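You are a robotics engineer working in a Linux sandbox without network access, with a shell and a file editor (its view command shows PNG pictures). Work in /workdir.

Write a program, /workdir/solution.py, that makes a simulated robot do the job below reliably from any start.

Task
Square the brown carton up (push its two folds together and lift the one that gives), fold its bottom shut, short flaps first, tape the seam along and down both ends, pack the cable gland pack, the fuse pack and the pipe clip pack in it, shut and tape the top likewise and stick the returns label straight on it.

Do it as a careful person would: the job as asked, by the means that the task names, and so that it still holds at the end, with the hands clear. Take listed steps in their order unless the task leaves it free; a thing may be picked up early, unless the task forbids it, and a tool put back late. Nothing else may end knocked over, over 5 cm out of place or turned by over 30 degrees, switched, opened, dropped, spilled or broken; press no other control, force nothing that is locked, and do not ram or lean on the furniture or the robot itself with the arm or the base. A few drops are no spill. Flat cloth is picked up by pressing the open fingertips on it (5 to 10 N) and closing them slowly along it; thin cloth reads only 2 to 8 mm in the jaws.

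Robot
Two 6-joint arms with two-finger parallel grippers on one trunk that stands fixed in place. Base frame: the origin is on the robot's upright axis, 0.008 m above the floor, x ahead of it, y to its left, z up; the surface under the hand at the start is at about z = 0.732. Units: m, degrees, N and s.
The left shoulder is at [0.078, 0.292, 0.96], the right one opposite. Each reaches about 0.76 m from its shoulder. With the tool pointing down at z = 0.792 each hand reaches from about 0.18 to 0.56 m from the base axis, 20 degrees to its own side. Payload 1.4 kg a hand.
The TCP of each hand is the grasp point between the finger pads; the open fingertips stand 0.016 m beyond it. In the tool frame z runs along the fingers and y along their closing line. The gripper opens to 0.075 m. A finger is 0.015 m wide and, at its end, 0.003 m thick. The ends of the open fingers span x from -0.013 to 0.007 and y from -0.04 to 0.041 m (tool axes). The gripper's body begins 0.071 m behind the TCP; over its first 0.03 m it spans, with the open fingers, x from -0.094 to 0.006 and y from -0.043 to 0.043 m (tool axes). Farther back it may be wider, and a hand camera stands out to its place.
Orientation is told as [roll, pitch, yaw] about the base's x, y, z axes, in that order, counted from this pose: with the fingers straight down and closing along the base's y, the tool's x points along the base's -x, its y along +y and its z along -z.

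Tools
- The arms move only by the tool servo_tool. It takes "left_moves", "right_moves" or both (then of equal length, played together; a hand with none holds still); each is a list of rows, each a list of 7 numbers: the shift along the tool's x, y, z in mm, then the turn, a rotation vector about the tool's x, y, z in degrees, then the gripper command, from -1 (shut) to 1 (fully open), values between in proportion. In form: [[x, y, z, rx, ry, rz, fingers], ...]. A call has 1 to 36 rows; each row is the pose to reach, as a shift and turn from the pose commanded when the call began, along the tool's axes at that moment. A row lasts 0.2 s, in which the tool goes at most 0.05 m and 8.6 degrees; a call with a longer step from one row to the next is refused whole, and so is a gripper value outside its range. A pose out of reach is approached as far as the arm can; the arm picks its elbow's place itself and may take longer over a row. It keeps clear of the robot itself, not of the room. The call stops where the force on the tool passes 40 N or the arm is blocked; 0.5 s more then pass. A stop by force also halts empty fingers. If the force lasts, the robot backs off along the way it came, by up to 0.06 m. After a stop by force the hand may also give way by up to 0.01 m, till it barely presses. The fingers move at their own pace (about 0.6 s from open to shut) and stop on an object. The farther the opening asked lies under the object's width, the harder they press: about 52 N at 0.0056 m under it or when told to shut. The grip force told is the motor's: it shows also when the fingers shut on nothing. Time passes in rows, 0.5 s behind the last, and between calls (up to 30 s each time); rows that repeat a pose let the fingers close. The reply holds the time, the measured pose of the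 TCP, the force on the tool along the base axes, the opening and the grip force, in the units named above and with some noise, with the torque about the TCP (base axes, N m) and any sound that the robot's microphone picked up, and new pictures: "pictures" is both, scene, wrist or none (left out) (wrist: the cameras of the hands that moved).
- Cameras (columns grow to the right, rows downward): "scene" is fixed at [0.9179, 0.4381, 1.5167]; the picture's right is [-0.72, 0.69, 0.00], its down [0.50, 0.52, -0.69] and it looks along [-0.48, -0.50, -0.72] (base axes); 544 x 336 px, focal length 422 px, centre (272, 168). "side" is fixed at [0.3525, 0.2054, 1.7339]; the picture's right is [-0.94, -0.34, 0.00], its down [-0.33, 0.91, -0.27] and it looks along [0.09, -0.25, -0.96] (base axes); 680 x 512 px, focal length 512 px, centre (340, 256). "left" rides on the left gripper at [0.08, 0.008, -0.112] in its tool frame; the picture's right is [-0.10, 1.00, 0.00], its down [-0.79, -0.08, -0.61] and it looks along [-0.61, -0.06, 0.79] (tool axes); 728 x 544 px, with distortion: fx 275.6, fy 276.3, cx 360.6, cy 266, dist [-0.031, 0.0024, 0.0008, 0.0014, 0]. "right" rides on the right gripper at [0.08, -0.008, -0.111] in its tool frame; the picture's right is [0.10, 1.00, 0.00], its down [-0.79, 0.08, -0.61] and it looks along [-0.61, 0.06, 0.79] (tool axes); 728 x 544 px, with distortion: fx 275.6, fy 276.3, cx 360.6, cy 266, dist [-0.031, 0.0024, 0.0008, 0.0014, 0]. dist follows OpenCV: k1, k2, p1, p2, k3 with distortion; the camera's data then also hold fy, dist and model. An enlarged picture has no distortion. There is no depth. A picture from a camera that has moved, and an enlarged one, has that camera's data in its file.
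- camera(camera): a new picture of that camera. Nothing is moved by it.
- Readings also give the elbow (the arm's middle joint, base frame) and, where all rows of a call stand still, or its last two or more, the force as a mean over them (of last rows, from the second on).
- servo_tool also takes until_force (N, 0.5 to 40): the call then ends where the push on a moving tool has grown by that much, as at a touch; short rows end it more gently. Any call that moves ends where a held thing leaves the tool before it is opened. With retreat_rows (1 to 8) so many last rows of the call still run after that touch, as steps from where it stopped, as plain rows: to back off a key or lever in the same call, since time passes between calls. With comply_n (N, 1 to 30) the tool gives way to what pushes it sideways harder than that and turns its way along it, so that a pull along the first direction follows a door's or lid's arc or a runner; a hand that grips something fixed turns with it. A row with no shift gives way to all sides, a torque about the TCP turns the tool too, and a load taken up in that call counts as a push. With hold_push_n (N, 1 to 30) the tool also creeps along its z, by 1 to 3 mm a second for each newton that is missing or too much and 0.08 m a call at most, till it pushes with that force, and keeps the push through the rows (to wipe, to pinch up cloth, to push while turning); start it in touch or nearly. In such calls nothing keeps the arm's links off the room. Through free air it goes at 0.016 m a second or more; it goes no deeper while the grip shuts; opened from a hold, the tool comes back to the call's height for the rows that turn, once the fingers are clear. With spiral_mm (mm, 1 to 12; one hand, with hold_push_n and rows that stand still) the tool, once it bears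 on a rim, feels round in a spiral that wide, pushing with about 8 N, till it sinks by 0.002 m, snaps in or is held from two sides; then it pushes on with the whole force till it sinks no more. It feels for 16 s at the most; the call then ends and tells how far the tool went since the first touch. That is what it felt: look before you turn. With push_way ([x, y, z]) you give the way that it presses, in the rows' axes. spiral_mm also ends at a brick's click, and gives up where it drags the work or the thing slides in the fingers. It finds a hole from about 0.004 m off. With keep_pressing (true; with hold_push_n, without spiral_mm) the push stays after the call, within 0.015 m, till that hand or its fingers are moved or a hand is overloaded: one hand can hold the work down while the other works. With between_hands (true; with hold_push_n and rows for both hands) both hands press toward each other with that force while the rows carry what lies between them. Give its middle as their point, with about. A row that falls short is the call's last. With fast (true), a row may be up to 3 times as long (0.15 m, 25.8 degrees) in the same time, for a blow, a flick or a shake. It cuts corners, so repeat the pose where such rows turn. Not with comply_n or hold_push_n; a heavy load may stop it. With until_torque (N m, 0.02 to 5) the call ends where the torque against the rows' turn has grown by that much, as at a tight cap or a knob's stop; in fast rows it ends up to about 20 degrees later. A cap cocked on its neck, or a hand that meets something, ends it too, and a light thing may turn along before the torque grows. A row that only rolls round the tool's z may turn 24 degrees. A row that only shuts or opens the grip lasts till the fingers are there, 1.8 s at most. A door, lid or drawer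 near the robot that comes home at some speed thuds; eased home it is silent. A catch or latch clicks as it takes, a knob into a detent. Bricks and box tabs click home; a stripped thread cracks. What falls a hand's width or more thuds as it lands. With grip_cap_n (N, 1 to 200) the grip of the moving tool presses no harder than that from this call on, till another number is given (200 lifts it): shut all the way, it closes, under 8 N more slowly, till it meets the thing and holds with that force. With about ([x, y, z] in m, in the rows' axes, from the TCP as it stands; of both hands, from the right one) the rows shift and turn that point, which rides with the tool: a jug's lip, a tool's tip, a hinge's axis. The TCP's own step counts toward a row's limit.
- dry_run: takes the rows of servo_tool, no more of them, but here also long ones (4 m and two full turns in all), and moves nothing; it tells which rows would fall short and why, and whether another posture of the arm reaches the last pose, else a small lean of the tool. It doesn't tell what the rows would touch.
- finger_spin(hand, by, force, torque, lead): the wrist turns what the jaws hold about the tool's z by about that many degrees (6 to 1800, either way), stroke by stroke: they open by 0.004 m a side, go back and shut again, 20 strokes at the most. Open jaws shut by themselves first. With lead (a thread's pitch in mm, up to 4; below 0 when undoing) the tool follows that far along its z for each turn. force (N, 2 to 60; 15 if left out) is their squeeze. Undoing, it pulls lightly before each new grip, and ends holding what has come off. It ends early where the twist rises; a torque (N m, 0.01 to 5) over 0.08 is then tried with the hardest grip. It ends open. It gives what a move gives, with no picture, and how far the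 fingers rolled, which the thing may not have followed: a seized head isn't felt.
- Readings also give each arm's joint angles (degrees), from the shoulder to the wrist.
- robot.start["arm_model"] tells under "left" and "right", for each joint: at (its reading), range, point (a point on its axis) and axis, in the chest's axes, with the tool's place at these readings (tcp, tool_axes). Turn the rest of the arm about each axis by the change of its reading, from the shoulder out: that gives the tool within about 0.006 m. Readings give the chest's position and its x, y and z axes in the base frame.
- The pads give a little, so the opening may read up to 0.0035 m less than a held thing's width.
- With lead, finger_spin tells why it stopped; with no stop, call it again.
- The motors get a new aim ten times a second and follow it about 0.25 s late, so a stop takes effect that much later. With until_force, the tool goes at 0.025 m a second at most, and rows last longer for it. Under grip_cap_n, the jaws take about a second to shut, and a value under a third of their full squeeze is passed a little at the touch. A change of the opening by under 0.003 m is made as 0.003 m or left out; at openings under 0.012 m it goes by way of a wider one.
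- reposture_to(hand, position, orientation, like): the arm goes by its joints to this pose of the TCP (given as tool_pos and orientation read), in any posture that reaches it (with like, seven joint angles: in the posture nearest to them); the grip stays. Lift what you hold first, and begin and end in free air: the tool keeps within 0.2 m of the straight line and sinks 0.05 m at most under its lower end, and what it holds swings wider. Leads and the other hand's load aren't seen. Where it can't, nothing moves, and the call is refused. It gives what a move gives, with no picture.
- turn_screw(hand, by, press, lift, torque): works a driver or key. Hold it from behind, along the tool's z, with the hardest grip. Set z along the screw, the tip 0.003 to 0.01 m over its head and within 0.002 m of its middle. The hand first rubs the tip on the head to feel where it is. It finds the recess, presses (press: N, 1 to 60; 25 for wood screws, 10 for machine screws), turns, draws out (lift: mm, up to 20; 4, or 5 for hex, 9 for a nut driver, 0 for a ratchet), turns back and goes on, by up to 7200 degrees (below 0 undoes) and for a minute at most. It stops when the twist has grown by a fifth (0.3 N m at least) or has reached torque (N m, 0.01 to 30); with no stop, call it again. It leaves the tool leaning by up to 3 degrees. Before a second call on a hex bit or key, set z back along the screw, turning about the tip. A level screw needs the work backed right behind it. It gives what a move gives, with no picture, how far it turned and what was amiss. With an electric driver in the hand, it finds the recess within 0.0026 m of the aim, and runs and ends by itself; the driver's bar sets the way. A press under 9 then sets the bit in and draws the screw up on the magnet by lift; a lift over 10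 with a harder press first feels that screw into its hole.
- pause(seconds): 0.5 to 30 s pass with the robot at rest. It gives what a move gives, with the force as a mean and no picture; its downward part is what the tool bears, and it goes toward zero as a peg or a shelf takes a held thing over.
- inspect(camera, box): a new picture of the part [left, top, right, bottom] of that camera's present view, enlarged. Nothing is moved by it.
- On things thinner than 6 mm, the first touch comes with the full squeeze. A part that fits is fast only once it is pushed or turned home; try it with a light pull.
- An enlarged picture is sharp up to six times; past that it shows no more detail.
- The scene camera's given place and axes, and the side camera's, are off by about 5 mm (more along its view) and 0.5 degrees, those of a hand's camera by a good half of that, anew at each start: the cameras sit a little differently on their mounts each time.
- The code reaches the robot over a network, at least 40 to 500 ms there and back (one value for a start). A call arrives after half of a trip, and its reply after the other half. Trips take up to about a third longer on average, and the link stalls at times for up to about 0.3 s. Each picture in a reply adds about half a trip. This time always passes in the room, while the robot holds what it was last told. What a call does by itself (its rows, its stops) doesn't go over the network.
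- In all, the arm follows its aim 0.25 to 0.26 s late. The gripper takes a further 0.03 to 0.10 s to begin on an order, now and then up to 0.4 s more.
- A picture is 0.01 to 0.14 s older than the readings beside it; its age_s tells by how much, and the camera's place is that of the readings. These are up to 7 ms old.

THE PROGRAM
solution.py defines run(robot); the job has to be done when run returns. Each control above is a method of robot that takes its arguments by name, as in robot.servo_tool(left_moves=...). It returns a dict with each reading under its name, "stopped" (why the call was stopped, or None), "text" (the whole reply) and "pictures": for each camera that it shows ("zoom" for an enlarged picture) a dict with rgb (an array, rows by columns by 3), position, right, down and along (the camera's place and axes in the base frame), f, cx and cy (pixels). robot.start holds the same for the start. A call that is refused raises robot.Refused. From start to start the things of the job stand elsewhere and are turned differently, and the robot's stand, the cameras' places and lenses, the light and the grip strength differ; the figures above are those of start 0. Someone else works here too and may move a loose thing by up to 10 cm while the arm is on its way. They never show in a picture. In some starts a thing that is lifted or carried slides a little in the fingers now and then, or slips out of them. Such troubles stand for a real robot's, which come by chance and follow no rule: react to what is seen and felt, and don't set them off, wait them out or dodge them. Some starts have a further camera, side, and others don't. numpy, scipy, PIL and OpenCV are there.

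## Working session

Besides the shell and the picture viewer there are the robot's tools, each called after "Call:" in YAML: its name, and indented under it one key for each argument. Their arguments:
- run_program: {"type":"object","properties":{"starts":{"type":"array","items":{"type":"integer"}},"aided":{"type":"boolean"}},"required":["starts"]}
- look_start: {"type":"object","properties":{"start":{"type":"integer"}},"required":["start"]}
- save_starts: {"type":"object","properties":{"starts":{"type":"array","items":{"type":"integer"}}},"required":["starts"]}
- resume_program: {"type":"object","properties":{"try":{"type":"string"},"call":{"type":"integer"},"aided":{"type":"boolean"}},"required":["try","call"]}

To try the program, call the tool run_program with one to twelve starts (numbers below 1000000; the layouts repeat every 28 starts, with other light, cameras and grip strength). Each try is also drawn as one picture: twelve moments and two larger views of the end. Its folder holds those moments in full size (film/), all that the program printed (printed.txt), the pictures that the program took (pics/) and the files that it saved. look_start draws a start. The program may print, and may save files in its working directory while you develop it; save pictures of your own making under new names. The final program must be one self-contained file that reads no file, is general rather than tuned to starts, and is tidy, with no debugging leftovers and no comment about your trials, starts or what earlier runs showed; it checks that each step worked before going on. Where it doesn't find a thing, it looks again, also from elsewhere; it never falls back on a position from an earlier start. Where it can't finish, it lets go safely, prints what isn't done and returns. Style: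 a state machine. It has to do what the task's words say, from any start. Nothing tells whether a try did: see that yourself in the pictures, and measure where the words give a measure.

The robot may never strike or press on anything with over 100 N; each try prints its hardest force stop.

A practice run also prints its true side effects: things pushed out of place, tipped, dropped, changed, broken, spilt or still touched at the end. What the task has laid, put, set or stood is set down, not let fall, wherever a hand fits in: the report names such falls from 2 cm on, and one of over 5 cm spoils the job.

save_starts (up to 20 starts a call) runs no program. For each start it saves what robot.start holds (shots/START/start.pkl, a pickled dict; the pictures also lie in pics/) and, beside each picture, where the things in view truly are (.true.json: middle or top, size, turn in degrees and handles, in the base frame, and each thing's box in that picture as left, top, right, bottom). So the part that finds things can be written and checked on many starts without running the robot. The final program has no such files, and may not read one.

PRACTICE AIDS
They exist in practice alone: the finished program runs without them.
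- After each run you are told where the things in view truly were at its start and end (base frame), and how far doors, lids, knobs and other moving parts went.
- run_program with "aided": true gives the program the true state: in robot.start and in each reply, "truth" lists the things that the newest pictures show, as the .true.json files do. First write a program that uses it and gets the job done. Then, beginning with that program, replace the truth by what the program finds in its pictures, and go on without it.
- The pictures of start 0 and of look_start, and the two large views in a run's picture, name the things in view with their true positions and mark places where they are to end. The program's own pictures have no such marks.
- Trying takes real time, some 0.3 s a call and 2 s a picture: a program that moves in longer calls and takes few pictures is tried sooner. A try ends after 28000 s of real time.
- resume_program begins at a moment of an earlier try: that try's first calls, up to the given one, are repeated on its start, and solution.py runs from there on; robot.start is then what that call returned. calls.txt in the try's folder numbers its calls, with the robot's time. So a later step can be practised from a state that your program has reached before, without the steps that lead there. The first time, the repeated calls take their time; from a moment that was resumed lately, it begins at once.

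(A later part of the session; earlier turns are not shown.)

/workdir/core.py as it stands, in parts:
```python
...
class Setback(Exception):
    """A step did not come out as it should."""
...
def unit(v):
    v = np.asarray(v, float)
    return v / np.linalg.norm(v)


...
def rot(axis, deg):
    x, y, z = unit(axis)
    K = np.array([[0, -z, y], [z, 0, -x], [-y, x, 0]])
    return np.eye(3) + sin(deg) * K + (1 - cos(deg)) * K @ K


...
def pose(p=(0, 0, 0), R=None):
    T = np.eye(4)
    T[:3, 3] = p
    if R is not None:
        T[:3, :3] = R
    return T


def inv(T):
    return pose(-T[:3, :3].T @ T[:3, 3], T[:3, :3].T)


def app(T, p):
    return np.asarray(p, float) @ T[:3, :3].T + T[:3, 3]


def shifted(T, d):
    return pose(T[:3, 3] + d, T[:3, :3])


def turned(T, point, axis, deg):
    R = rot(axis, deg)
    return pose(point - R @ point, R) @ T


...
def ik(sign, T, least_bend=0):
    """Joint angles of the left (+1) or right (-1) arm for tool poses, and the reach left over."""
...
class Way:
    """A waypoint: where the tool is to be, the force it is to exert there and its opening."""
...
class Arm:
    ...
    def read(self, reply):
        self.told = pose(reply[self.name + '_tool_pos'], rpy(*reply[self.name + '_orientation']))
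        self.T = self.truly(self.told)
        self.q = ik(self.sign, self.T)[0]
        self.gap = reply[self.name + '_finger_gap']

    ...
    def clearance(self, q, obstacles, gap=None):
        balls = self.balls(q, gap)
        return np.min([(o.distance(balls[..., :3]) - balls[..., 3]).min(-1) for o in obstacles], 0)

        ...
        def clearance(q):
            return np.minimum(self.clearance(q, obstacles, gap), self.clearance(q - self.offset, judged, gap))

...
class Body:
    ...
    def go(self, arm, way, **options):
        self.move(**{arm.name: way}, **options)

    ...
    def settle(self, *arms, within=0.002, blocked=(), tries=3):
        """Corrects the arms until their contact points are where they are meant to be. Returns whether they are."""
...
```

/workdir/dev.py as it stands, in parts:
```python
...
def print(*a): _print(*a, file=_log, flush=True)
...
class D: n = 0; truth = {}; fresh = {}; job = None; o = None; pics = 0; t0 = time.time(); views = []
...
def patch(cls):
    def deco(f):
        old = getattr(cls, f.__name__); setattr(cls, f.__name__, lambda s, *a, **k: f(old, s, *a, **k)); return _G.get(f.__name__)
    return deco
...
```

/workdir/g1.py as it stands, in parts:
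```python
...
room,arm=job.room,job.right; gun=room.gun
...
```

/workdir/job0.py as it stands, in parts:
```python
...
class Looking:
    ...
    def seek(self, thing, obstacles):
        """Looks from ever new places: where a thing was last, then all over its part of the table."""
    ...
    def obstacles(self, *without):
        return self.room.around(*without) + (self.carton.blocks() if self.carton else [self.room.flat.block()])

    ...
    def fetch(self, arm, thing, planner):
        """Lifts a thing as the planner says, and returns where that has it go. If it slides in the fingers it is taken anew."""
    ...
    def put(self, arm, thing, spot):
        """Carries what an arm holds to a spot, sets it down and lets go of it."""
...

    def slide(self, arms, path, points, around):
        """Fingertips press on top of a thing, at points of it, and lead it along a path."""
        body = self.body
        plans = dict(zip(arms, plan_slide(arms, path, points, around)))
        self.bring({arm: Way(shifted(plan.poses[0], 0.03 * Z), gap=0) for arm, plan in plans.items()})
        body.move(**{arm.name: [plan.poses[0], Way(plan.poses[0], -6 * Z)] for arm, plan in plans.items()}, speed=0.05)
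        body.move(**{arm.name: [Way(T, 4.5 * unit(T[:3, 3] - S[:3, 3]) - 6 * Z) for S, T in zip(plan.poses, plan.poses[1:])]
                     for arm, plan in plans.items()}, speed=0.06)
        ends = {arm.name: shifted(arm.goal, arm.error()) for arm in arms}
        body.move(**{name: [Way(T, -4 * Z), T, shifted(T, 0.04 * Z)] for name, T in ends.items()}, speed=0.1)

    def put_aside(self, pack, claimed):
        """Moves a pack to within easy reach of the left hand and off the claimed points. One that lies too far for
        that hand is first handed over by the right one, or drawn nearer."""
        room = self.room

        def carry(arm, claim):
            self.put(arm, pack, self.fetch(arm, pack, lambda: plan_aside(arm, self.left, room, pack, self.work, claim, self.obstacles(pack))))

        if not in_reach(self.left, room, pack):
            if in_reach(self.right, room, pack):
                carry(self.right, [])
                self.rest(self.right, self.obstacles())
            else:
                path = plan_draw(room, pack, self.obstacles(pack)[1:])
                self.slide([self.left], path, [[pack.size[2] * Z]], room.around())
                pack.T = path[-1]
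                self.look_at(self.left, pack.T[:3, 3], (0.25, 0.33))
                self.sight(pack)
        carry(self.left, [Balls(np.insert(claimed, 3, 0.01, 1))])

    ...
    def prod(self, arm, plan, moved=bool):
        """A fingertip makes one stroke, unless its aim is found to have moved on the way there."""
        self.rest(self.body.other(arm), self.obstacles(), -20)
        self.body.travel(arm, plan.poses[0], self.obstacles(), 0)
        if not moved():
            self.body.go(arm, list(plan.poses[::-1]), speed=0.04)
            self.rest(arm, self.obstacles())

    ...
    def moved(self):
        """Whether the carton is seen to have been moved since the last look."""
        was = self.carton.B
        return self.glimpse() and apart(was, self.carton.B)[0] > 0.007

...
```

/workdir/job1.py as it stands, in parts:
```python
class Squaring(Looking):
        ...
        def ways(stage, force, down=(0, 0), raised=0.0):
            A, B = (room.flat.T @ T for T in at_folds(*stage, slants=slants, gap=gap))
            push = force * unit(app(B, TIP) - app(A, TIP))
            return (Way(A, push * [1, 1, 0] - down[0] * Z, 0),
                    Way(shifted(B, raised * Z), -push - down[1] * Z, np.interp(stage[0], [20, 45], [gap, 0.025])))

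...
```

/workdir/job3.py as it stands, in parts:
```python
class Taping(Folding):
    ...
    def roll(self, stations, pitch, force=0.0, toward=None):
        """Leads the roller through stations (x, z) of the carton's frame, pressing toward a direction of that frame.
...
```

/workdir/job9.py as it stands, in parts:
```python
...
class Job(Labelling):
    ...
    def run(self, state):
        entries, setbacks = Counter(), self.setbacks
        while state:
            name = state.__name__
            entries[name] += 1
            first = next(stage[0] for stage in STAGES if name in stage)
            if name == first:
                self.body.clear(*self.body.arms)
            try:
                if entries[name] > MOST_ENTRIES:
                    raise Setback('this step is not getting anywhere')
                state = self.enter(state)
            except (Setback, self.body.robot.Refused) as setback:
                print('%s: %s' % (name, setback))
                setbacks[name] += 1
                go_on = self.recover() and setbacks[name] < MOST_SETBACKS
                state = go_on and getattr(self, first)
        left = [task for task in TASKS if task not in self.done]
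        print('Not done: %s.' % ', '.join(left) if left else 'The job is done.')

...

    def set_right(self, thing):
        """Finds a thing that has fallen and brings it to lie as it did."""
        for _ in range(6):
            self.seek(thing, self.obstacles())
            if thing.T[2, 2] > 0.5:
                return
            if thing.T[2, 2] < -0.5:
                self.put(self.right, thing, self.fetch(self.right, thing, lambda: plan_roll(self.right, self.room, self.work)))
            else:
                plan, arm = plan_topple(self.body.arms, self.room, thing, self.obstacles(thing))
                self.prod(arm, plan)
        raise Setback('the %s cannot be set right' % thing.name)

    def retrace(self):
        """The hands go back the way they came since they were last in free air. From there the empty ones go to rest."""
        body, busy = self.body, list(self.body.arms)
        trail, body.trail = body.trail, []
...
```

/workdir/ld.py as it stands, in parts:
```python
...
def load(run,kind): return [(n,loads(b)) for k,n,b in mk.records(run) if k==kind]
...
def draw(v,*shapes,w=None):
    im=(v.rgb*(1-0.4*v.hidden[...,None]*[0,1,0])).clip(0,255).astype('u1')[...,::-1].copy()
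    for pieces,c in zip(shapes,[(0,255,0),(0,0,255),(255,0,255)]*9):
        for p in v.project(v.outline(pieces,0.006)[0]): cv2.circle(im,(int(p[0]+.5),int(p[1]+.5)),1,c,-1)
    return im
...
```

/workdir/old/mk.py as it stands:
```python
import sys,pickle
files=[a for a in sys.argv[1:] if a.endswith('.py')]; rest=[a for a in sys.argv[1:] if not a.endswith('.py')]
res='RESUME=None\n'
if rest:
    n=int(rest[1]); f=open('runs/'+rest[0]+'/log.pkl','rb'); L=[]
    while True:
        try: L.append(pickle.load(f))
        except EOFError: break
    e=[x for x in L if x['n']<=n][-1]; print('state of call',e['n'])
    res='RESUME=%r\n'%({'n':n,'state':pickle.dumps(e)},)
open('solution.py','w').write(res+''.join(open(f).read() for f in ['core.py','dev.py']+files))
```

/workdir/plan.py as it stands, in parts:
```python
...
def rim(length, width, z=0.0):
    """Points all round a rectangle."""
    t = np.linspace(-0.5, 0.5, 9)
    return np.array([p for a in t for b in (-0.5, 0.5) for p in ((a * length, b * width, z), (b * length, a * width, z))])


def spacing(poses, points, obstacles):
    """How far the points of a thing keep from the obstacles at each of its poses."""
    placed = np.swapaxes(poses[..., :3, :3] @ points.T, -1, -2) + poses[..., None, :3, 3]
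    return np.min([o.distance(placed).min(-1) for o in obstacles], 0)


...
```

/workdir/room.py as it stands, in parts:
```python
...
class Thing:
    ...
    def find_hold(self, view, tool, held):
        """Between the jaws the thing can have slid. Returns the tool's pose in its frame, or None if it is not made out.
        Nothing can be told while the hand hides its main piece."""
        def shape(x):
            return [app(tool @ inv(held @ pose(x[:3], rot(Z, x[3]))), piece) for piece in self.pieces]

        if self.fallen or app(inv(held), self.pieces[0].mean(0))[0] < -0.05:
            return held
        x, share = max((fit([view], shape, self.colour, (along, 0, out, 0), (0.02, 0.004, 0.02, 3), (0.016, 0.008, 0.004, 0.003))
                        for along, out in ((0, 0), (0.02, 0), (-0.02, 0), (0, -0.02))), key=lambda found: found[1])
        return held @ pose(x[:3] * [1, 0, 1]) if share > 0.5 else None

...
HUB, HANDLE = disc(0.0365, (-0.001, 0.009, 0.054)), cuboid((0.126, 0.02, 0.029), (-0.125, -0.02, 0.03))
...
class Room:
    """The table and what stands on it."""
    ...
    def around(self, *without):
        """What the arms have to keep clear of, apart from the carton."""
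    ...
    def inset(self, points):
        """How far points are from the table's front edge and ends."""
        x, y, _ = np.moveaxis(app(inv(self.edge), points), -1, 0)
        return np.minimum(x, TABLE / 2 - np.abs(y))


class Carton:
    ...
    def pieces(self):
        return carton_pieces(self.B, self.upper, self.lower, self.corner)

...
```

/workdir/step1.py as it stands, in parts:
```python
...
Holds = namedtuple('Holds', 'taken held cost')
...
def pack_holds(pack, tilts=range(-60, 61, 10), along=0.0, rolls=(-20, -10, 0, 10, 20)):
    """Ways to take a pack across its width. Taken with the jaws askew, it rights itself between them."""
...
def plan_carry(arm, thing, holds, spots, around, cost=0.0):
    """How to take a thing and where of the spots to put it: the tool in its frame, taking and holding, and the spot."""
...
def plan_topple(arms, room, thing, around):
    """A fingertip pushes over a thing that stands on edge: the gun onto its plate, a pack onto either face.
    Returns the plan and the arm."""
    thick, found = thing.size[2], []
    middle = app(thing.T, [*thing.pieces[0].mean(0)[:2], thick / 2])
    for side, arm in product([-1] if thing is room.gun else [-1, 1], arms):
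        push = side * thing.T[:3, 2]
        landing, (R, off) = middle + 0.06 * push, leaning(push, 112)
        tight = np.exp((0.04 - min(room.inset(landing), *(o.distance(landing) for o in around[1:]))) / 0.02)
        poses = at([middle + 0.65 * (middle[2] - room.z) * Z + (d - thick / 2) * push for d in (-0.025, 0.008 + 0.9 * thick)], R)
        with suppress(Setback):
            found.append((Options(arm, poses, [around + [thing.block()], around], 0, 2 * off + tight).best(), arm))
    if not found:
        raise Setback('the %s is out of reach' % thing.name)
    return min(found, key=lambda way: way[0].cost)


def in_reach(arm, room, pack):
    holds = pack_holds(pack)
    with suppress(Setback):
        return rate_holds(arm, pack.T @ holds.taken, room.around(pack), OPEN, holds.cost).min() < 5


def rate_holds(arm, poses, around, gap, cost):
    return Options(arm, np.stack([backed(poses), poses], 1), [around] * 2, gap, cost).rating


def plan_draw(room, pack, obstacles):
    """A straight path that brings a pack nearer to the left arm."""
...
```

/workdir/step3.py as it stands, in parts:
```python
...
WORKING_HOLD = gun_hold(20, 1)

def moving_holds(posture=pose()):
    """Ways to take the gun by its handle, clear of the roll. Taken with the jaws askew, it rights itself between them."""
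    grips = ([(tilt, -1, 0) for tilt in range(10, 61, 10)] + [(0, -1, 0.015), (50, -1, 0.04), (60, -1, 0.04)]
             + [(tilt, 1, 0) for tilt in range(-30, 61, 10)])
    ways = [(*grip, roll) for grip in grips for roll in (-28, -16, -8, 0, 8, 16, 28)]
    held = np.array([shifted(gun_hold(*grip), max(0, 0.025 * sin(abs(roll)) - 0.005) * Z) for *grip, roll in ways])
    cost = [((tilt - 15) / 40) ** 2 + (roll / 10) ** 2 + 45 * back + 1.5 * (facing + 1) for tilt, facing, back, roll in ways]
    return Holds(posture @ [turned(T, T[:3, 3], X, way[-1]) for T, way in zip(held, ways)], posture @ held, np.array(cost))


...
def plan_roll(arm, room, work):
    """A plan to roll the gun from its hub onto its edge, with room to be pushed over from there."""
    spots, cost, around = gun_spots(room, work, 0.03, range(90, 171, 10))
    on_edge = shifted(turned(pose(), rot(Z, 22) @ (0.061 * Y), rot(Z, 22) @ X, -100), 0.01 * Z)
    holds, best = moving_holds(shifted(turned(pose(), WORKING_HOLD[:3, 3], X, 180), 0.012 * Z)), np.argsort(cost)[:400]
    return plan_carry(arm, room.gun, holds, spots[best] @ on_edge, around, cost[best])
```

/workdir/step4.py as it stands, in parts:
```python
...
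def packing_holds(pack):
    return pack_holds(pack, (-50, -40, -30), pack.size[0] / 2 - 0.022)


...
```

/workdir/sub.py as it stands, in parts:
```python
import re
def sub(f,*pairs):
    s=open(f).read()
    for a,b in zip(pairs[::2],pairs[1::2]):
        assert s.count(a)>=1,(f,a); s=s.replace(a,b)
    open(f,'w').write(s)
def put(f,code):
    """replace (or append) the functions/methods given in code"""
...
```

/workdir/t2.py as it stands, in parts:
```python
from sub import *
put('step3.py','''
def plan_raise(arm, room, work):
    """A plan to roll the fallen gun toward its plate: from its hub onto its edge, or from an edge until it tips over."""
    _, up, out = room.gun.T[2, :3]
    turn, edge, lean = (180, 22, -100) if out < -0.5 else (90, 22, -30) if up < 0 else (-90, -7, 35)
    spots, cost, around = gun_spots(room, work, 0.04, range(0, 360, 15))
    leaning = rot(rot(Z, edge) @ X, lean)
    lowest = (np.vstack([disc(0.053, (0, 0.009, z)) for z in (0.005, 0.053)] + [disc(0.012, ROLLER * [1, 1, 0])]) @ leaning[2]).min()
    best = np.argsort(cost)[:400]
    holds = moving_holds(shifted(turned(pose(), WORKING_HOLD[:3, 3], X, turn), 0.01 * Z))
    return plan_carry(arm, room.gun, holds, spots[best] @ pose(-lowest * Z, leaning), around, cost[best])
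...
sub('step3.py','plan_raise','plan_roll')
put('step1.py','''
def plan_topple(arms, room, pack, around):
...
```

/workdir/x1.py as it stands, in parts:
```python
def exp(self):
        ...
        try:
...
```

Call:
resume_program:
  try: "124_start78"
  call: 215
  aided: true

```text
start 78: the program ran to its end; ended at 698 s after 232 calls; force stops 0; side effects: none; picture: runs/126_start78/film.png
truly, at the start (base frame, m): brown carton middle [0.388, 0.018, 0.74], turned -83.0 degrees; cable gland pack middle [0.334, 0.222, 0.758], turned -67.0 degrees; brown carton inside top [0.344, 0.013, 0.817], turned -83.0 degrees; fuse pack middle [0.437, 0.199, 0.748], turned -172.0 degrees; pipe clip pack middle [0.287, 0.366, 0.757], turned -46.0 degrees; returns label middle [0.553, 0.252, 0.814], turned -97.0 degrees; brown carton left bottom flap middle [0.299, 0.043, 0.747], turned to 0.0 degrees (shut 90.0, open 0.0); brown carton front bottom flap middle [0.3, 0.008, 0.74], turned to 0.0 degrees (shut 90.0, open 0.0); brown carton left wall middle [0.384, 0.053, 0.747], turned to 2.0 degrees (shut 90.0, open 0.0); brown carton back bottom flap middle [0.318, -0.141, 0.749], turned to 0.0 degrees (shut 90.0, open 0.0); brown carton back wall middle [0.406, -0.13, 0.749], turned to 178.0 degrees (shut 90.0, open 0.0); brown carton right bottom flap middle [0.326, -0.176, 0.743], turned to -0.0 degrees (shut 90.0, open 0.0); brown carton left top flap middle [0.468, 0.064, 0.747], turned to 0.0 degrees (shut 90.0, open 0.0); brown carton front top flap middle [0.476, 0.029, 0.74], turned to 0.0 degrees (shut 90.0, open 0.0); brown carton right wall middle [0.411, -0.166, 0.743], turned to 2.0 degrees (shut 90.0, open 0.0); label feeder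 middle [0.579, 0.249, 0.776], turned -97.0 degrees
truly, at the end (base frame, m): brown carton middle [0.378, -0.137, 0.865], turned -43.0 degrees; cable gland pack middle [0.334, 0.222, 0.758], turned -67.0 degrees; brown carton inside top [0.431, -0.081, 0.909], turned -43.0 degrees; fuse pack middle [0.437, 0.199, 0.748], turned -172.0 degrees; pipe clip pack middle [0.287, 0.366, 0.757], turned -46.0 degrees; returns label middle [0.553, 0.252, 0.814], turned -97.0 degrees; brown carton front bottom flap middle [0.399, -0.115, 0.938], turned to 53.0 degrees (shut 90.0, open 0.0); brown carton right bottom flap middle [0.487, -0.133, 0.912], turned to 88.7 degrees (shut 90.0, open 0.0); brown carton left bottom flap middle [0.378, -0.034, 0.912], turned to 88.8 degrees (shut 90.0, open 0.0); brown carton right wall middle [0.514, -0.16, 0.865], turned to 87.5 degrees (shut 90.0, open 0.0); brown carton back bottom flap middle [0.467, -0.052, 0.939], turned to 51.8 degrees (shut 90.0, open 0.0); brown carton front top flap middle [0.378, -0.137, 0.776], turned to 0.6 degrees (shut 90.0, open 0.0); brown carton left wall middle [0.352, -0.006, 0.865], turned to 87.5 degrees (shut 90.0, open 0.0); brown carton right top flap middle [0.514, -0.16, 0.78], turned to -0.0 degrees (shut 90.0, open 0.0); brown carton back wall middle [0.488, -0.03, 0.865], turned to 92.5 degrees (shut 90.0, open 0.0); label feeder middle [0.579, 0.249, 0.776], turned -97.0 degrees
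truly, parts that move: brown carton left bottom flap turns from 90 (shut) to 0 (open) degrees: 0 at the start, 0 to 88.8 on the way, 88.8 at the end; brown carton front bottom flap turns from 90 (shut) to 0 (open) degrees: 0 at the start, 0 to 53 on the way, 53 at the end; brown carton left wall turns from 90 (shut) to 0 (open) degrees: 2 at the start, 2 to 87.5 on the way, 87.5 at the end; brown carton back bottom flap turns from 90 (shut) to 0 (open) degrees: 0 at the start, 0 to 51.8 on the way, 51.8 at the end; brown carton back wall turns from 90 (shut) to 0 (open) degrees: 178 at the start, 92.5 to 178 on the way, 92.5 at the end; brown carton right bottom flap turns from 90 (shut) to 0 (open) degrees: -0 at the start, -0 to 88.7 on the way, 88.7 at the end; brown carton left top flap turns from 90 (shut) to 0 (open) degrees: 0 at the start, 0 to 0 on the way, 0 at the end; brown carton front top flap turns from 90 (shut) to 0 (open) degrees: 0 at the start, 0 to 0.6 on the way, 0.6 at the end
```

```bash
cd /workdir && W=130 ./lg 126_78 232 999 "settle|travel|come_away|False [12] |~ [0-9]* carton|fetch|release|hold"
```

```text
!SOUND 232 ['thud']
  232 grip r 545,-281,889 e 28,-3,23 F -0,0,-3 g 50
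  233 grip r 546,-281,891 e 29,-3,25 F -1,-0,-3 g 0
! DROPPED 233 0.2 -0.08 0.0 -35 0.0
  236 retrace l 442,-7,978 e -4,-4,-3 F 2,2,4 g 0
~ 243 tape gun False 3 share 0.23 False ('596,-547,766', -160.0) 0,0,100 176
~ 245 tape gun False 3 share 0.27 False ('597,-550,766', -160.0) 0,0,100 175
~ 247 tape gun False 3 share 0.23 False ('597,-550,766', -160.0) 0,0,100 175
~ 249 tape gun False 3 share 0.37 False ('600,-552,766', -161.0) 0,0,100 176
~ 251 tape gun True 3 share 0.69 ('584,-559', -157) ('600,-552,766', -161.0) 0,0,-100 176
  258 grip r 683,-546,773 e 4,2,11 F 1,-1,-2 g 24
  263 put r 436,-633,905 e -2,1,-1 F 0,0,0 g 22
  265 put r 439,-634,893 e 1,-0,-0 F 0,-0,-0 g 22
  267 grip r 608,-649,780 e -0,-0,-6 F 0,0,1 g 50
~ 275 tape gun True 3 share 0.29 ('510,-590', 164) ('538,-629,788', 164.0) 37,-93,0 90
~ 281 tape gun True 3 share 0.27 ('509,-593', 163) ('538,-629,788', 164.0) 37,-93,0 90
  284 prod r 482,-670,821 e -1,2,-4 F 0,-1,2 g 0
~ 291 tape gun True 3 share 0.42 ('537,-551', 148) ('551,-592,788', 149.0) 37,-93,0 90
  294 prod r 489,-618,821 e -2,2,-5 F -0,-0,2 g 0
~ 301 tape gun True 3 share 0.56 ('586,-484', 136) ('616,-510,767', 136.0) 0,0,100 0
! RECOVERED 301 True 586,-484,740 0,0,100 {'name': 'blue tape gun', 'centre': [0.616, -0.51, 0.767], 'size': [0.307, 0.125, 0.058]
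  312 grip r 679,-543,770 e 11,-9,22 F 1,1,-2 g 23
  317 grip r 672,-536,773 e 4,-2,19 F 3,-0,-4 g 50
~ 320 tape gun True 2 share 0.83 ('590,-465', 134) ('621,-488,767', 135.0)
  327 grip r 681,-517,767 e 7,-8,18 F 2,1,-3 g 22
  332 grip r 680,-513,772 e 6,-3,14 F 3,0,-3 g 50
~ 335 tape gun True 2 share 0.82 ('600,-445', 132) ('631,-469,767', 132.0)
  343 grip r 691,-502,766 e 9,-8,18 F 3,0,-3 g 23
  348 grip r 688,-499,770 e 6,-5,13 F 4,0,-4 g 50
~ 351 tape gun True 2 share 0.67 ('606,-427', 129) ('637,-453,767', 130.0)
  360 grip r 698,-486,768 e 11,-7,20 F 3,0,-3 g 22
  365 grip r 693,-484,770 e 6,-5,13 F 3,0,-3 g 50
~ 368 tape gun True 2 share 0.70 ('628,-405', 118) ('651,-434,767', 118.0)
  375 grip r 703,-475,768 e 9,-3,21 F 3,-0,-4 g 22
  380 grip r 702,-474,771 e 8,-2,16 F 4,-0,-4 g 50
~ 383 tape gun True 2 share 0.91 ('643,-383', 112) ('664,-420,767', 112.0)
  391 grip r 710,-465,769 e 7,-3,20 F 3,-0,-5 g 22
  396 grip r 708,-463,770 e 5,-1,16 F 4,-1,-5 g 50
~ 399 tape gun True 2 share 0.91 ('653,-380', 111) ('672,-417,767', 111.0)
  407 grip r 714,-462,763 e 3,-3,15 F 4,-1,-5 g 23
  412 grip r 717,-461,768 e 6,-1,11 F 1,-0,-3 g 50
~ 415 tape gun True 2 share 0.91 ('661,-365', 107) ('680,-403,768', 107.0)
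!EXP the tape gun cannot be taken
  418 retrace r 674,-439,806 e -3,1,-11 F -2,1,4 g 50
! RECOVERED 419 True 661,-365,740 0,0,100 {'name': 'blue tape gun', 'centre': [0.68, -0.403, 0.768], 'size': [0.307, 0.125, 0.058]
  432 grip r 724,-465,768 e 10,-13,18 F 0,0,-4 g 50
~ 436 tape gun True 3 share 0.91 ('681,-376', 109) ('700,-414,767', 109.0)
!EXP the right arm cannot reach
  439 retrace r 675,-435,800 e -8,-4,-17 F -3,1,5 g 50
! RECOVERED 440 True 681,-376,740 0,0,100 {'name': 'blue tape gun', 'centre': [0.7, -0.414, 0.767], 'size': [0.307, 0.125, 0.058],
!EXP the right arm cannot reach
! RECOVERED 447 True 681,-376,740 0,0,100 {'name': 'blue tape gun', 'centre': [0.7, -0.414, 0.767], 'size': [0.307, 0.125, 0.058],
Not done: tape the bottom, pack the cable gland pack, pack the fuse pack, pack the pipe clip pack, fold the top, tape the top, put
= end 447 281s wall 88 bbf=52 fbf=53 lbf=89 rbf=89 @433,-84,865 y-43 t90
```

```bash
cd /workdir && W=130 ./lg 126_78 306 318; W=130 ./lg 126_78 255 999 | grep "hold"; W=130 ./lg 126_78 282 285
```

```text
  306 travel r 637,-533,785 e 1,-2,-2 F 0,-0,-0 g 50
  307 settle r 637,-534,784 e 1,-2,-3 F -1,0,2 g 50
  308 settle r 635,-533,784 e -0,-2,-3 F -2,1,2 g 50
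  309 settle r 635,-531,784 e -1,1,-3 F -2,1,2 g 50
  310 fetch r 666,-536,750 e -2,-2,2 F 0,0,-1 g 50
  311 settle r 669,-536,750 e 1,-1,2 F 2,0,-1 g 50
  312 grip r 679,-543,770 e 11,-9,22 F 1,1,-2 g 23
  313 fetch r 546,-380,803 e 3,-2,5 F -0,1,-0 g 22
~ 314 hold False ('613,-510,784', 31)
  315 fetch r 547,-380,800 e 3,-1,16 F 0,1,-1 g 22
  316 release r 672,-536,772 e 4,-2,18 F 3,-0,-3 g 22
  317 grip r 672,-536,773 e 4,-2,19 F 3,-0,-4 g 50
  318 release r 627,-528,810 e -2,3,-7 F -2,0,3 g 50
~ 260 hold ('0,0,0', '0,0,0', '625,-550,789') ('608,-557,783', 154)
~ 262 hold ('0,0,0', '0,0,0', '550,-633,816') ('531,-640,820', 99)
~ 314 hold False ('613,-510,784', 31)
~ 329 hold False ('616,-487,784', 30)
~ 345 hold False ('632,-472,786', 29)
~ 362 hold False ('636,-454,786', 30)
~ 377 hold False ('653,-435,785', 31)
~ 393 hold False ('664,-420,785', 31)
~ 409 hold False ('670,-419,785', 30)
  282 travel l 290,383,1027 e -2,-2,5 F 1,1,-7 g 0
  283 travel r 481,-671,818 e -2,0,-8 F 1,-1,2 g 0
  284 prod r 482,-670,821 e -1,2,-4 F 0,-1,2 g 0
  285 travel r 305,-303,1023 e -2,-3,1 F 0,0,-1 g 0
```

```bash
cd /workdir && python3 - <<'E'
from sub import *
sub('step1.py',"middle + 0.65 * (middle[2] - room.z) * Z","middle + (middle[2] - room.z - 0.011) * Z")
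sub('job0.py',"""        if not moved():
            self.body.go(arm, list(plan.poses[::-1])""","""        if not moved():
            self.body.settle(arm)
            self.body.go(arm, list(plan.poses[::-1])""")
sub('room.py',"""Nothing can be told while the hand hides its main piece.""","""Nothing can be told while its main piece is hidden by the hand or right under the lens.""",
"app(inv(held), self.pieces[0].mean(0))[0] < -0.05:","(app(inv(held), self.pieces[0].mean(0))[::2] < [-0.05, -0.025]).any():")
sub('step3.py',"""    on_edge = shifted(turned(pose(), rot(Z, 22)""","""    cost += np.exp(((spots @ WORKING_HOLD)[:, 0, 3] - 0.5) / 0.05)
    on_edge = shifted(turned(pose(), rot(Z, 22)""")
E
python3 - <<'E'
exec(open('/workdir/ld.py').read())
for p in Room().packs:
    for H in (packing_holds(p),pack_holds(p)): print(np.round([f(app(inv(h),p.pieces[0].mean(0))[2] for h in H.held) for f in (min,max)],3),end=' ')
E
python3 g1.py | tail -n 16 | cut -c1-110 | head -8; python3 mk.py 124_start78 take_gun as=exp x1.py
```

```text
[-0.008 -0.001] [0.012 0.014] [-0.007 -0.001] [0.011 0.014] [0.    0.004] [0.012 0.014] 0 ('442,-662,810', -174, '-13,-99,-11') ('460,-420,740', 60)
    37,-93,0,80 (np.float64(2.2661740229564216), '92,17,-34', '-12,98,17', '-3,100,-0')
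45 ('442,-662,810', -174, '-13,-99,-11') ('460,-420,740', 60)
    37,-93,0,80 (np.float64(2.2661740229564216), '92,17,-34', '-12,98,17', '-3,100,-0')
90 ('430,-661,810', 176, '-14,-98,-17') ('460,-420,740', 60)
    37,-93,0,80 (np.float64(1.7364823912693572), '92,17,-34', '-12,98,17', '14,99,-0')
135 ('349,-568,810', 126, '-45,-83,-33') ('440,-420,740', 70)
    37,-93,0,80 (np.float64(1.0120773390917168), '80,34,-50', '-59,62,-52', '85,53,-0')
resume 124_start78 215
```

Call:
resume_program:
  try: "124_start78"
  call: 215
  aided: true

```text
start 78: the program ran to its end; ended at 456 s after 72 calls; force stops 0; side effects: none; picture: runs/127_start78/film.png
truly, at the start (base frame, m): brown carton middle [0.388, 0.018, 0.74], turned -83.0 degrees; cable gland pack middle [0.334, 0.222, 0.758], turned -67.0 degrees; brown carton inside top [0.344, 0.013, 0.817], turned -83.0 degrees; fuse pack middle [0.437, 0.199, 0.748], turned -172.0 degrees; pipe clip pack middle [0.287, 0.366, 0.757], turned -46.0 degrees; returns label middle [0.553, 0.252, 0.814], turned -97.0 degrees; brown carton left bottom flap middle [0.299, 0.043, 0.747], turned to 0.0 degrees (shut 90.0, open 0.0); brown carton front bottom flap middle [0.3, 0.008, 0.74], turned to 0.0 degrees (shut 90.0, open 0.0); brown carton left wall middle [0.384, 0.053, 0.747], turned to 2.0 degrees (shut 90.0, open 0.0); brown carton back bottom flap middle [0.318, -0.141, 0.749], turned to 0.0 degrees (shut 90.0, open 0.0); brown carton back wall middle [0.406, -0.13, 0.749], turned to 178.0 degrees (shut 90.0, open 0.0); brown carton right bottom flap middle [0.326, -0.176, 0.743], turned to -0.0 degrees (shut 90.0, open 0.0); brown carton left top flap middle [0.468, 0.064, 0.747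], turned to 0.0 degrees (shut 90.0, open 0.0); brown carton front top flap middle [0.476, 0.029, 0.74], turned to 0.0 degrees (shut 90.0, open 0.0); brown carton right wall middle [0.411, -0.166, 0.743], turned to 2.0 degrees (shut 90.0, open 0.0); label feeder middle [0.579, 0.249, 0.776], turned -97.0 degrees
truly, at the end (base frame, m): brown carton middle [0.378, -0.137, 0.865], turned -43.0 degrees; cable gland pack middle [0.334, 0.222, 0.758], turned -67.0 degrees; brown carton inside top [0.431, -0.081, 0.909], turned -43.0 degrees; fuse pack middle [0.437, 0.199, 0.748], turned -172.0 degrees; pipe clip pack middle [0.287, 0.366, 0.757], turned -46.0 degrees; returns label middle [0.553, 0.252, 0.814], turned -97.0 degrees; brown carton front bottom flap middle [0.399, -0.115, 0.938], turned to 53.0 degrees (shut 90.0, open 0.0); brown carton right bottom flap middle [0.487, -0.133, 0.912], turned to 88.7 degrees (shut 90.0, open 0.0); brown carton left bottom flap middle [0.378, -0.034, 0.912], turned to 88.8 degrees (shut 90.0, open 0.0); brown carton right wall middle [0.514, -0.16, 0.865], turned to 87.5 degrees (shut 90.0, open 0.0); brown carton back bottom flap middle [0.467, -0.052, 0.939], turned to 51.8 degrees (shut 90.0, open 0.0); brown carton front top flap middle [0.378, -0.137, 0.776], turned to 0.6 degrees (shut 90.0, open 0.0); brown carton left wall middle [0.352, -0.006, 0.865], turned to 87.5 degrees (shut 90.0, open 0.0); brown carton right top flap middle [0.514, -0.16, 0.78], turned to -0.0 degrees (shut 90.0, open 0.0); brown carton back wall middle [0.488, -0.03, 0.865], turned to 92.5 degrees (shut 90.0, open 0.0); label feeder middle [0.579, 0.249, 0.776], turned -97.0 degrees
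truly, parts that move: brown carton left bottom flap turns from 90 (shut) to 0 (open) degrees: 0 at the start, 0 to 88.8 on the way, 88.8 at the end; brown carton front bottom flap turns from 90 (shut) to 0 (open) degrees: 0 at the start, 0 to 53 on the way, 53 at the end; brown carton left wall turns from 90 (shut) to 0 (open) degrees: 2 at the start, 2 to 87.5 on the way, 87.5 at the end; brown carton back bottom flap turns from 90 (shut) to 0 (open) degrees: 0 at the start, 0 to 51.8 on the way, 51.8 at the end; brown carton back wall turns from 90 (shut) to 0 (open) degrees: 178 at the start, 92.5 to 178 on the way, 92.5 at the end; brown carton right bottom flap turns from 90 (shut) to 0 (open) degrees: -0 at the start, -0 to 88.7 on the way, 88.7 at the end; brown carton left top flap turns from 90 (shut) to 0 (open) degrees: 0 at the start, 0 to 0 on the way, 0 at the end; brown carton front top flap turns from 90 (shut) to 0 (open) degrees: 0 at the start, 0 to 0.6 on the way, 0.6 at the end
```

```bash
cd /workdir && W=110 ./lg 127_78 232 999 "settle|travel|come_away|False [12] |~ [0-9]* carton|fetch|release|hold|retrace| put |grip"
```

```text
~ 235 tape gun True 2 share 0.83 ('492,-461', 47) ('473,-494,767', 47.0)
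!SOUND 245 ['thud']
! DROPPED 246 0.2 -0.08 0.0 -35 0.0
~ 256 tape gun True 3 share 0.43 ('683,-499', 126) ('680,-544,788', 125.0) 37,-93,0 90
  261 prod r 613,-544,827 e -2,2,-7 F -1,0,1 g 0
~ 268 tape gun True 3 share 0.87 ('761,-446', 110) ('785,-479,767', 110.0) 0,0,100 0
! RECOVERED 268 True 761,-446,740 0,0,100 {'name': 'blue tape gun', 'centre': [0.785, -0.479, 0.767], 'size': 
!EXP the right arm cannot reach
! RECOVERED 273 True 761,-446,740 0,0,100 {'name': 'blue tape gun', 'centre': [0.785, -0.479, 0.767], 'size': 
!EXP the right arm cannot reach
! RECOVERED 280 True 761,-446,740 0,0,100 {'name': 'blue tape gun', 'centre': [0.785, -0.479, 0.767], 'size': 
!EXP the right arm cannot reach
! RECOVERED 287 True 761,-446,740 0,0,100 {'name': 'blue tape gun', 'centre': [0.785, -0.479, 0.767], 'size': 
= end 287 82s wall 88 bbf=52 fbf=53 lbf=89 rbf=89 @433,-84,865 y-43 t90
```

```bash
cd /workdir && grep -n "SHOULDER" core.py plan.py step*.py | head -5; python3 - <<'E'
from sub import *
put('step1.py','''def plan_draw(arm, room, thing, obstacles):
    """A straight path that brings a thing nearer to an arm."""
    home = np.array([0.35, 0.3, room.z] if arm.sign > 0 else [0.42, -0.45, thing.T[2, 3]]) - thing.T[:3, 3]
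    paths = np.array([[shifted(thing.T, t * rot(Z, turn) @ unit(home)) for t in np.linspace(0, length, 6)]
                      for turn in range(-60, 61, 10) for length in (0.06, 0.1, 0.14, 0.18)])
    ends = paths[:, -1, :3, 3]
    free = np.minimum(spacing(paths[:, 1:], rim(*thing.size[:2], 0) + thing.middle, obstacles).min(1), room.inset(ends) - 0.05)
    return paths[(np.linalg.norm(ends - thing.T[:3, 3] - home, axis=1) + 0.1 * np.exp(-free / 0.01)).argmin()]
''')
sub('job0.py',"""                path = plan_draw(room, pack, self.obstacles(pack)[1:])
                self.slide([self.left], path, [[pack.size[2] * Z]], room.around())
                pack.T = path[-1]
                self.look_at""","""                self.draw(self.left, pack, pack.size[2] * Z, 6)
                self.look_at""",
"def slide(self, arms, path, points, around):","def slide(self, arms, path, points, around, force=6):",
"Way(plan.poses[0], -6 * Z)","Way(plan.poses[0], -force * Z)",
"Way(T, 4.5 * unit(T[:3, 3] - S[:3, 3]) - 6 * Z)","Way(T, force * (0.75 * unit(T[:3, 3] - S[:3, 3]) - Z))",
"""    def put_aside(self""","""    def draw(self, arm, thing, point, force):
        path = plan_draw(arm, self.room, thing, self.obstacles(thing)[1:])
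        self.slide([arm], path, [[point]], self.obstacles(thing), force)
        thing.T = path[-1]

    def put_aside(self""")
put('job9.py','''    def set_right(self, thing):
        """Finds a thing that has fallen and brings it to lie as it did. The gun may also have rolled out of reach."""
        for _ in range(9):
            self.seek(thing, self.obstacles())
            up = thing.T[2, 2].round()
            if not up:
                plan, arm = plan_topple(self.body.arms, self.room, thing, self.obstacles(thing))
                self.prod(arm, plan)
            elif thing is self.room.gun and not in_reach(self.right, self.room, thing, moving_holds(up)):
                self.draw(self.right, thing, HUB.mean(0) * [1, 1, up > 0], 10)
            elif up < 0:
                self.put(self.right, thing, self.fetch(self.right, thing, lambda: plan_roll(self.right, self.room, self.work)))
            else:
                return
        raise Setback('the %s cannot be set right' % thing.name)
''')
put('step1.py','''def in_reach(arm, room, thing, holds):
    with suppress(Setback):
        return rate_holds(arm, thing.T @ holds.taken, room.around(thing), thing.load.gap, holds.cost).min() < 5
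''')
sub('job0.py',"in_reach(self.left, room, pack)","in_reach(self.left, room, pack, pack_holds(pack))","in_reach(self.right, room, pack)","in_reach(self.right, room, pack, pack_holds(pack))")
sub('step3.py',"def moving_holds(posture=pose()):","def moving_holds(up=1):",
"""    return Holds(posture @ [turned""","""    posture = pose() if up > 0 else shifted(turned(pose(), WORKING_HOLD[:3, 3], X, 180), 0.012 * Z)
    return Holds(posture @ [turned""",
"""    holds, best = moving_holds(shifted(turned(pose(), WORKING_HOLD[:3, 3], X, 180), 0.012 * Z)), np.argsort(cost)[:400]
    return plan_carry(arm, room.gun, holds,""","""    best = np.argsort(cost)[:400]
    return plan_carry(arm, room.gun, moving_holds(-1),""",
'''"""Ways to take the gun by its handle, clear of the roll. Taken with the jaws askew, it rights itself between them."""''','''"""Ways to take the gun by its handle as it lies hub up or down. Taken with the jaws askew, it rights itself between them."""''')
E
grep -n "in_reach\|plan_draw" *.py | grep -v "^solution\|^g1" | cut -c1-120; python3 mk.py 124_start78 take_gun as=exp x1.py
```

```text
job0.py:222:        path = plan_draw(arm, self.room, thing, self.obstacles(thing)[1:])
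job0.py:234:        if not in_reach(self.left, room, pack, pack_holds(pack)):
job0.py:235:            if in_reach(self.right, room, pack, pack_holds(pack)):
job9.py:73:            elif thing is self.room.gun and not in_reach(self.right, self.room, thing, moving_holds(up)):
step1.py:222:def in_reach(arm, room, thing, holds):
step1.py:231:def plan_draw(arm, room, thing, obstacles):
resume 124_start78 215
```

Call:
resume_program:
  try: "124_start78"
  call: 215
  aided: true

```text
start 78: the program ran to its end; ended at 391 s after 25 calls; force stops 0; side effects: none; picture: runs/128_start78/film.png
truly, at the start (base frame, m): brown carton middle [0.388, 0.018, 0.74], turned -83.0 degrees; cable gland pack middle [0.334, 0.222, 0.758], turned -67.0 degrees; brown carton inside top [0.344, 0.013, 0.817], turned -83.0 degrees; fuse pack middle [0.437, 0.199, 0.748], turned -172.0 degrees; pipe clip pack middle [0.287, 0.366, 0.757], turned -46.0 degrees; returns label middle [0.553, 0.252, 0.814], turned -97.0 degrees; brown carton left bottom flap middle [0.299, 0.043, 0.747], turned to 0.0 degrees (shut 90.0, open 0.0); brown carton front bottom flap middle [0.3, 0.008, 0.74], turned to 0.0 degrees (shut 90.0, open 0.0); brown carton left wall middle [0.384, 0.053, 0.747], turned to 2.0 degrees (shut 90.0, open 0.0); brown carton back bottom flap middle [0.318, -0.141, 0.749], turned to 0.0 degrees (shut 90.0, open 0.0); brown carton back wall middle [0.406, -0.13, 0.749], turned to 178.0 degrees (shut 90.0, open 0.0); brown carton right bottom flap middle [0.326, -0.176, 0.743], turned to -0.0 degrees (shut 90.0, open 0.0); brown carton left top flap middle [0.468, 0.064, 0.747], turned to 0.0 degrees (shut 90.0, open 0.0); brown carton front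 top flap middle [0.476, 0.029, 0.74], turned to 0.0 degrees (shut 90.0, open 0.0); brown carton right wall middle [0.411, -0.166, 0.743], turned to 2.0 degrees (shut 90.0, open 0.0); label feeder middle [0.579, 0.249, 0.776], turned -97.0 degrees
truly, at the end (base frame, m): brown carton middle [0.378, -0.137, 0.865], turned -43.0 degrees; cable gland pack middle [0.334, 0.222, 0.758], turned -67.0 degrees; brown carton inside top [0.431, -0.081, 0.909], turned -43.0 degrees; fuse pack middle [0.437, 0.199, 0.748], turned -172.0 degrees; pipe clip pack middle [0.287, 0.366, 0.757], turned -46.0 degrees; returns label middle [0.553, 0.252, 0.814], turned -97.0 degrees; brown carton left wall middle [0.352, -0.006, 0.865], turned to 87.5 degrees (shut 90.0, open 0.0); brown carton right wall middle [0.514, -0.16, 0.865], turned to 87.5 degrees (shut 90.0, open 0.0); brown carton left bottom flap middle [0.378, -0.034, 0.912], turned to 88.8 degrees (shut 90.0, open 0.0); blue tape gun middle [0.757, -0.493, 0.767], turned 117.0 degrees; brown carton right bottom flap middle [0.487, -0.133, 0.912], turned to 88.7 degrees (shut 90.0, open 0.0); brown carton front bottom flap middle [0.399, -0.115, 0.938], turned to 53.0 degrees (shut 90.0, open 0.0); brown carton right top flap middle [0.514, -0.16, 0.78], turned to -0.0 degrees (shut 90.0, open 0.0); label feeder middle [0.579, 0.249, 0.776], turned -97.0 degrees; brown carton back bottom flap middle [0.467, -0.052, 0.939], turned to 51.8 degrees (shut 90.0, open 0.0); brown carton left top flap middle [0.352, -0.006, 0.78], turned to 0.0 degrees (shut 90.0, open 0.0)
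truly, parts that move: brown carton left bottom flap turns from 90 (shut) to 0 (open) degrees: 0 at the start, 0 to 88.8 on the way, 88.8 at the end; brown carton front bottom flap turns from 90 (shut) to 0 (open) degrees: 0 at the start, 0 to 53 on the way, 53 at the end; brown carton left wall turns from 90 (shut) to 0 (open) degrees: 2 at the start, 2 to 87.5 on the way, 87.5 at the end; brown carton back bottom flap turns from 90 (shut) to 0 (open) degrees: 0 at the start, 0 to 51.8 on the way, 51.8 at the end; brown carton back wall turns from 90 (shut) to 0 (open) degrees: 178 at the start, 92.5 to 178 on the way, 92.5 at the end; brown carton right bottom flap turns from 90 (shut) to 0 (open) degrees: -0 at the start, -0 to 88.7 on the way, 88.7 at the end; brown carton left top flap turns from 90 (shut) to 0 (open) degrees: 0 at the start, 0 to 0 on the way, 0 at the end; brown carton front top flap turns from 90 (shut) to 0 (open) degrees: 0 at the start, 0 to 0.6 on the way, 0.6 at the end
```

```bash
cd /workdir && W=110 ./lg 128_78 228 999 "settle|travel|come_away|False [12] |~ [0-9]* carton|fetch|release|retrace| put |grip|prod"
```

```text
!SOUND 229 ['thud']
! DROPPED 230 0.2 -0.08 0.0 -35 0.0
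~ 240 tape gun True 3 share 0.78 ('745,-463', 118) ('757,-493,767', 117.0) 0,0,100 0
!CRASH Traceback (most recent call last):
  File "solution.py", line 2724, in run
    try: job.run(getattr(job, state))
         ~~~~~~~^^^^^^^^^^^^^^^^^^^^^
  File "solution.py", line 2540, in run
    state = self.enter(state)
  File "solution.py", line 2655, in <lambda>
    old = getattr(cls, f.__name__); setattr(cls, f.__name__, lambda s, *a, **k: f(old, s, *a, **k)); return _G
                                                                                ~^^^^^^^^^^^^^^^^^
  File "solution.py", line 2709, in enter
    try: return old(s, state)
                ~~~^^^^^^^^^^
  File "solution.py", line 2550, in enter
    return state()
  File "solution.py", line 2738, in exp
    r = self.recover(); print('! RECOVERED', D.n, r, fmt(gun.T[:3, 3], 1000), fmt(gun.T[2, :3], 100), D.truth.
  File "solution.py", line 2556, in recover
    ~~~~~~~~~~~~~~^^
    self.set_right(thing)
    ~~~~~~~~~~~~~~^^^^^^^
  File "solution.py", line 2588, in set_right
    self.draw(self.right, thing, HUB.mean(0) * [1, 1, up > 0], 10)
    ~~~~~~~~~^^^^^^^^^^^^^^^^^^^^^^^^^^^^^^^^^^^^^^^^^^^^^^^^^^^^^
  File "solution.py", line 1907, in draw
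    self.slide([arm], path, [[point]], self.obstacles(thing), force)
    ~~~~~~~~~~^^^^^^^^^^^^^^^^^^^^^^^^^^^^^^^^^^^^^^^^^^^^^^^^^^^^^^
  File "solution.py", line 1898, in slide
    self.bring({arm: Way(shifted(plan.poses[0], 0.03 * Z), gap=0) for arm, plan in plans.items()})
    ~~~~~~~~~~^^^^^^^^^^^^^^^^^^^^^^^^^^^^^^^^^^^^^^^^^^^^^^^^^^^^^^^^^^^^^^^^^^^^^^^^^^^^^^^^^^^^
  File "solution.py", line 1889, in bring
    if self.left.clearance(ik(1, ways[self.left].T)[0], [Balls(self.right.balls(self.right.q))]) < 0.05:
                                 ~~~~^^^^^^^^^^^
KeyError: <<run_path>.Arm object at 0x7fd519cc20d0>

= end 240 34s wall 88 bbf=52 fbf=53 lbf=89 rbf=89 @378,-137,865 y-43 t90
```

```bash
cd /workdir && python3 - <<'E'
from sub import *
sub('job0.py',"if self.left.clearance(ik(1, ways[self.left].T)[0]","if self.left in ways and self.left.clearance(ik(1, ways[self.left].T)[0]")
sub('job9.py',"except (Setback, self.body.robot.Refused) as setback:","except Exception as setback:")
E
sed -n '82,107p' dev.py | cut -c1-260
```

```text
    _G['fit'] = fit2
    @patch(Job)
    def enter(old, s, state):
        record('state', job=s, state=state.__name__); print('=', D.n, state.__name__, '%.0fs' % (time.time() - D.t0), carton_text())
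        if state.__name__ in UNTIL and D.n > (RESUME or {'n': 0})['n']:
            UNTIL.remove(state.__name__)
            if state.__name__ not in UNTIL: return None
        try: return old(s, state)
        except Setback as e:
            print('!SETBACK', D.n, e, [f.name + ':%d' % f.lineno for f in traceback.extract_tb(e.__traceback__) if f.name not in ('enter', '<lambda>')]); raise
def upgrade(room):
    room.packs.sort(key=lambda p: -p.size[2])
    things = lambda r: [r.flat, r.gun, r.label, r.leaflet] + r.packs
    for old, new in zip(things(room), things(Room())): old.__dict__ = {**new.__dict__, **{k: v for k, v in old.__dict__.items() if k in ('T', 'held', 'holder', 'fallen')}}; old.__class__ = new.__class__
    return room
def run(robot):
    global _log, _pk
    _log, _pk = open('log.txt', 'w'), open('log.pkl', 'wb'); hooks(); robot = Counted(robot)
    if RESUME:
        e = loads(RESUME['state'], robot); job, state, D.n, D.truth = e['job'], RESUME.get('as') or e['state'], RESUME['n'], e['truth']; upgrade(job.room); job.carton and job.carton.__dict__.setdefault('others', [])
    else: job, state = Job(robot), 'survey'
    job.__dict__.setdefault('torn', False); job.setbacks = Counter(); job.__dict__.setdefault('done', {'pack the ' + p.name for p in job.__dict__.get('packed', [])}); job.body.__dict__.setdefault('trail', [dict.fromkeys(job.body.arms)]); D.job = job; job.body.
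    try: job.run(getattr(job, state))
    except Setback: pass
    except Exception: print('!CRASH', traceback.format_exc())
    print('= end', D.n, '%.0fs' % (time.time() - D.t0), carton_text())
```

```bash
cd /workdir && python3 - <<'E'
from sub import *
sub('dev.py',"""        except Setback as e:
            print('!SETBACK', D.n, e,""","""        except Exception as e:
            print('!SETBACK' if isinstance(e, Setback) else '!CRASH', D.n, e if isinstance(e, Setback) else repr(e),""",
"""def upgrade(room):""","""    @patch(Job)
    def come_away(old, s):
        try: return old(s)
        except Exception as e:
            print('!RECOVER' if isinstance(e, Setback) else '!CRASH', D.n, repr(e), [f.name + ':%d' % f.lineno for f in traceback.extract_tb(e.__traceback__) if f.name != '<lambda>']); raise
def upgrade(room):""")
E
python3 mk.py 124_start78 take_gun as=exp x1.py
```

```text
resume 124_start78 215
```

Call:
resume_program:
  try: "124_start78"
  call: 215
  aided: true

```text
start 78: the program ran to its end; ended at 964 s after 328 calls; force stops 0; side effects: none; picture: runs/129_start78/film.png
truly, at the start (base frame, m): brown carton middle [0.388, 0.018, 0.74], turned -83.0 degrees; cable gland pack middle [0.334, 0.222, 0.758], turned -67.0 degrees; brown carton inside top [0.344, 0.013, 0.817], turned -83.0 degrees; fuse pack middle [0.437, 0.199, 0.748], turned -172.0 degrees; pipe clip pack middle [0.287, 0.366, 0.757], turned -46.0 degrees; returns label middle [0.553, 0.252, 0.814], turned -97.0 degrees; brown carton left bottom flap middle [0.299, 0.043, 0.747], turned to 0.0 degrees (shut 90.0, open 0.0); brown carton front bottom flap middle [0.3, 0.008, 0.74], turned to 0.0 degrees (shut 90.0, open 0.0); brown carton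 left wall middle [0.384, 0.053, 0.747], turned to 2.0 degrees (shut 90.0, open 0.0); brown carton back bottom flap middle [0.318, -0.141, 0.749], turned to 0.0 degrees (shut 90.0, open 0.0); brown carton back wall middle [0.406, -0.13, 0.749], turned to 178.0 degrees (shut 90.0, open 0.0); brown carton right bottom flap middle [0.326, -0.176, 0.743], turned to -0.0 degrees (shut 90.0, open 0.0); brown carton left top flap middle [0.468, 0.064, 0.747], turned to 0.0 degrees (shut 90.0, open 0.0); brown carton front top flap middle [0.476, 0.029, 0.74], turned to 0.0 degrees (shut 90.0, open 0.0); brown carton right wall middle [0.411, -0.166, 0.743], turned to 2.0 degrees (shut 90.0, open 0.0); label feeder middle [0.579, 0.249, 0.776], turned -97.0 degrees
truly, at the end (base frame, m): brown carton middle [0.361, -0.112, 0.865], turned -45.0 degrees; cable gland pack middle [0.334, 0.222, 0.758], turned -67.0 degrees; brown carton inside top [0.415, -0.057, 0.909], turned -45.0 degrees; fuse pack middle [0.437, 0.199, 0.748], turned -172.0 degrees; pipe clip pack middle [0.287, 0.366, 0.757], turned -46.0 degrees; returns label middle [0.553, 0.252, 0.814], turned -97.0 degrees; brown carton front bottom flap middle [0.382, -0.09, 0.939], turned to 52.9 degrees (shut 90.0, open 0.0); brown carton left bottom flap middle [0.364, -0.009, 0.912], turned to 88.8 degrees (shut 90.0, open 0.0); brown carton right bottom flap middle [0.47, -0.11, 0.912], turned to 88.7 degrees (shut 90.0, open 0.0); brown carton back bottom flap middle [0.452, -0.028, 0.939], turned to 51.6 degrees (shut 90.0, open 0.0); brown carton left wall middle [0.338, 0.02, 0.865], turned to 87.4 degrees (shut 90.0, open 0.0); brown carton front top flap middle [0.361, -0.111, 0.776], turned to 0.6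 degrees (shut 90.0, open 0.0); brown carton right wall middle [0.496, -0.138, 0.865], turned to 87.4 degrees (shut 90.0, open 0.0); brown carton back wall middle [0.473, -0.007, 0.865], turned to 92.6 degrees (shut 90.0, open 0.0); brown carton left top flap middle [0.338, 0.02, 0.78], turned to 0.0 degrees (shut 90.0, open 0.0); brown carton right top flap middle [0.496, -0.138, 0.78], turned to 0.1 degrees (shut 90.0, open 0.0)
truly, parts that move: brown carton left bottom flap turns from 90 (shut) to 0 (open) degrees: 0 at the start, 0 to 88.8 on the way, 88.8 at the end; brown carton front bottom flap turns from 90 (shut) to 0 (open) degrees: 0 at the start, 0 to 53 on the way, 52.9 at the end; brown carton left wall turns from 90 (shut) to 0 (open) degrees: 2 at the start, 2 to 87.5 on the way, 87.4 at the end; brown carton back bottom flap turns from 90 (shut) to 0 (open) degrees: 0 at the start, 0 to 51.8 on the way, 51.6 at the end; brown carton back wall turns from 90 (shut) to 0 (open) degrees: 178 at the start, 92.5 to 178 on the way, 92.6 at the end; brown carton right bottom flap turns from 90 (shut) to 0 (open) degrees: -0 at the start, -0 to 88.7 on the way, 88.7 at the end; brown carton left top flap turns from 90 (shut) to 0 (open) degrees: 0 at the start, 0 to 0 on the way, 0 at the end; brown carton front top flap turns from 90 (shut) to 0 (open) degrees: 0 at the start, 0 to 0.6 on the way, 0.6 at the end
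```

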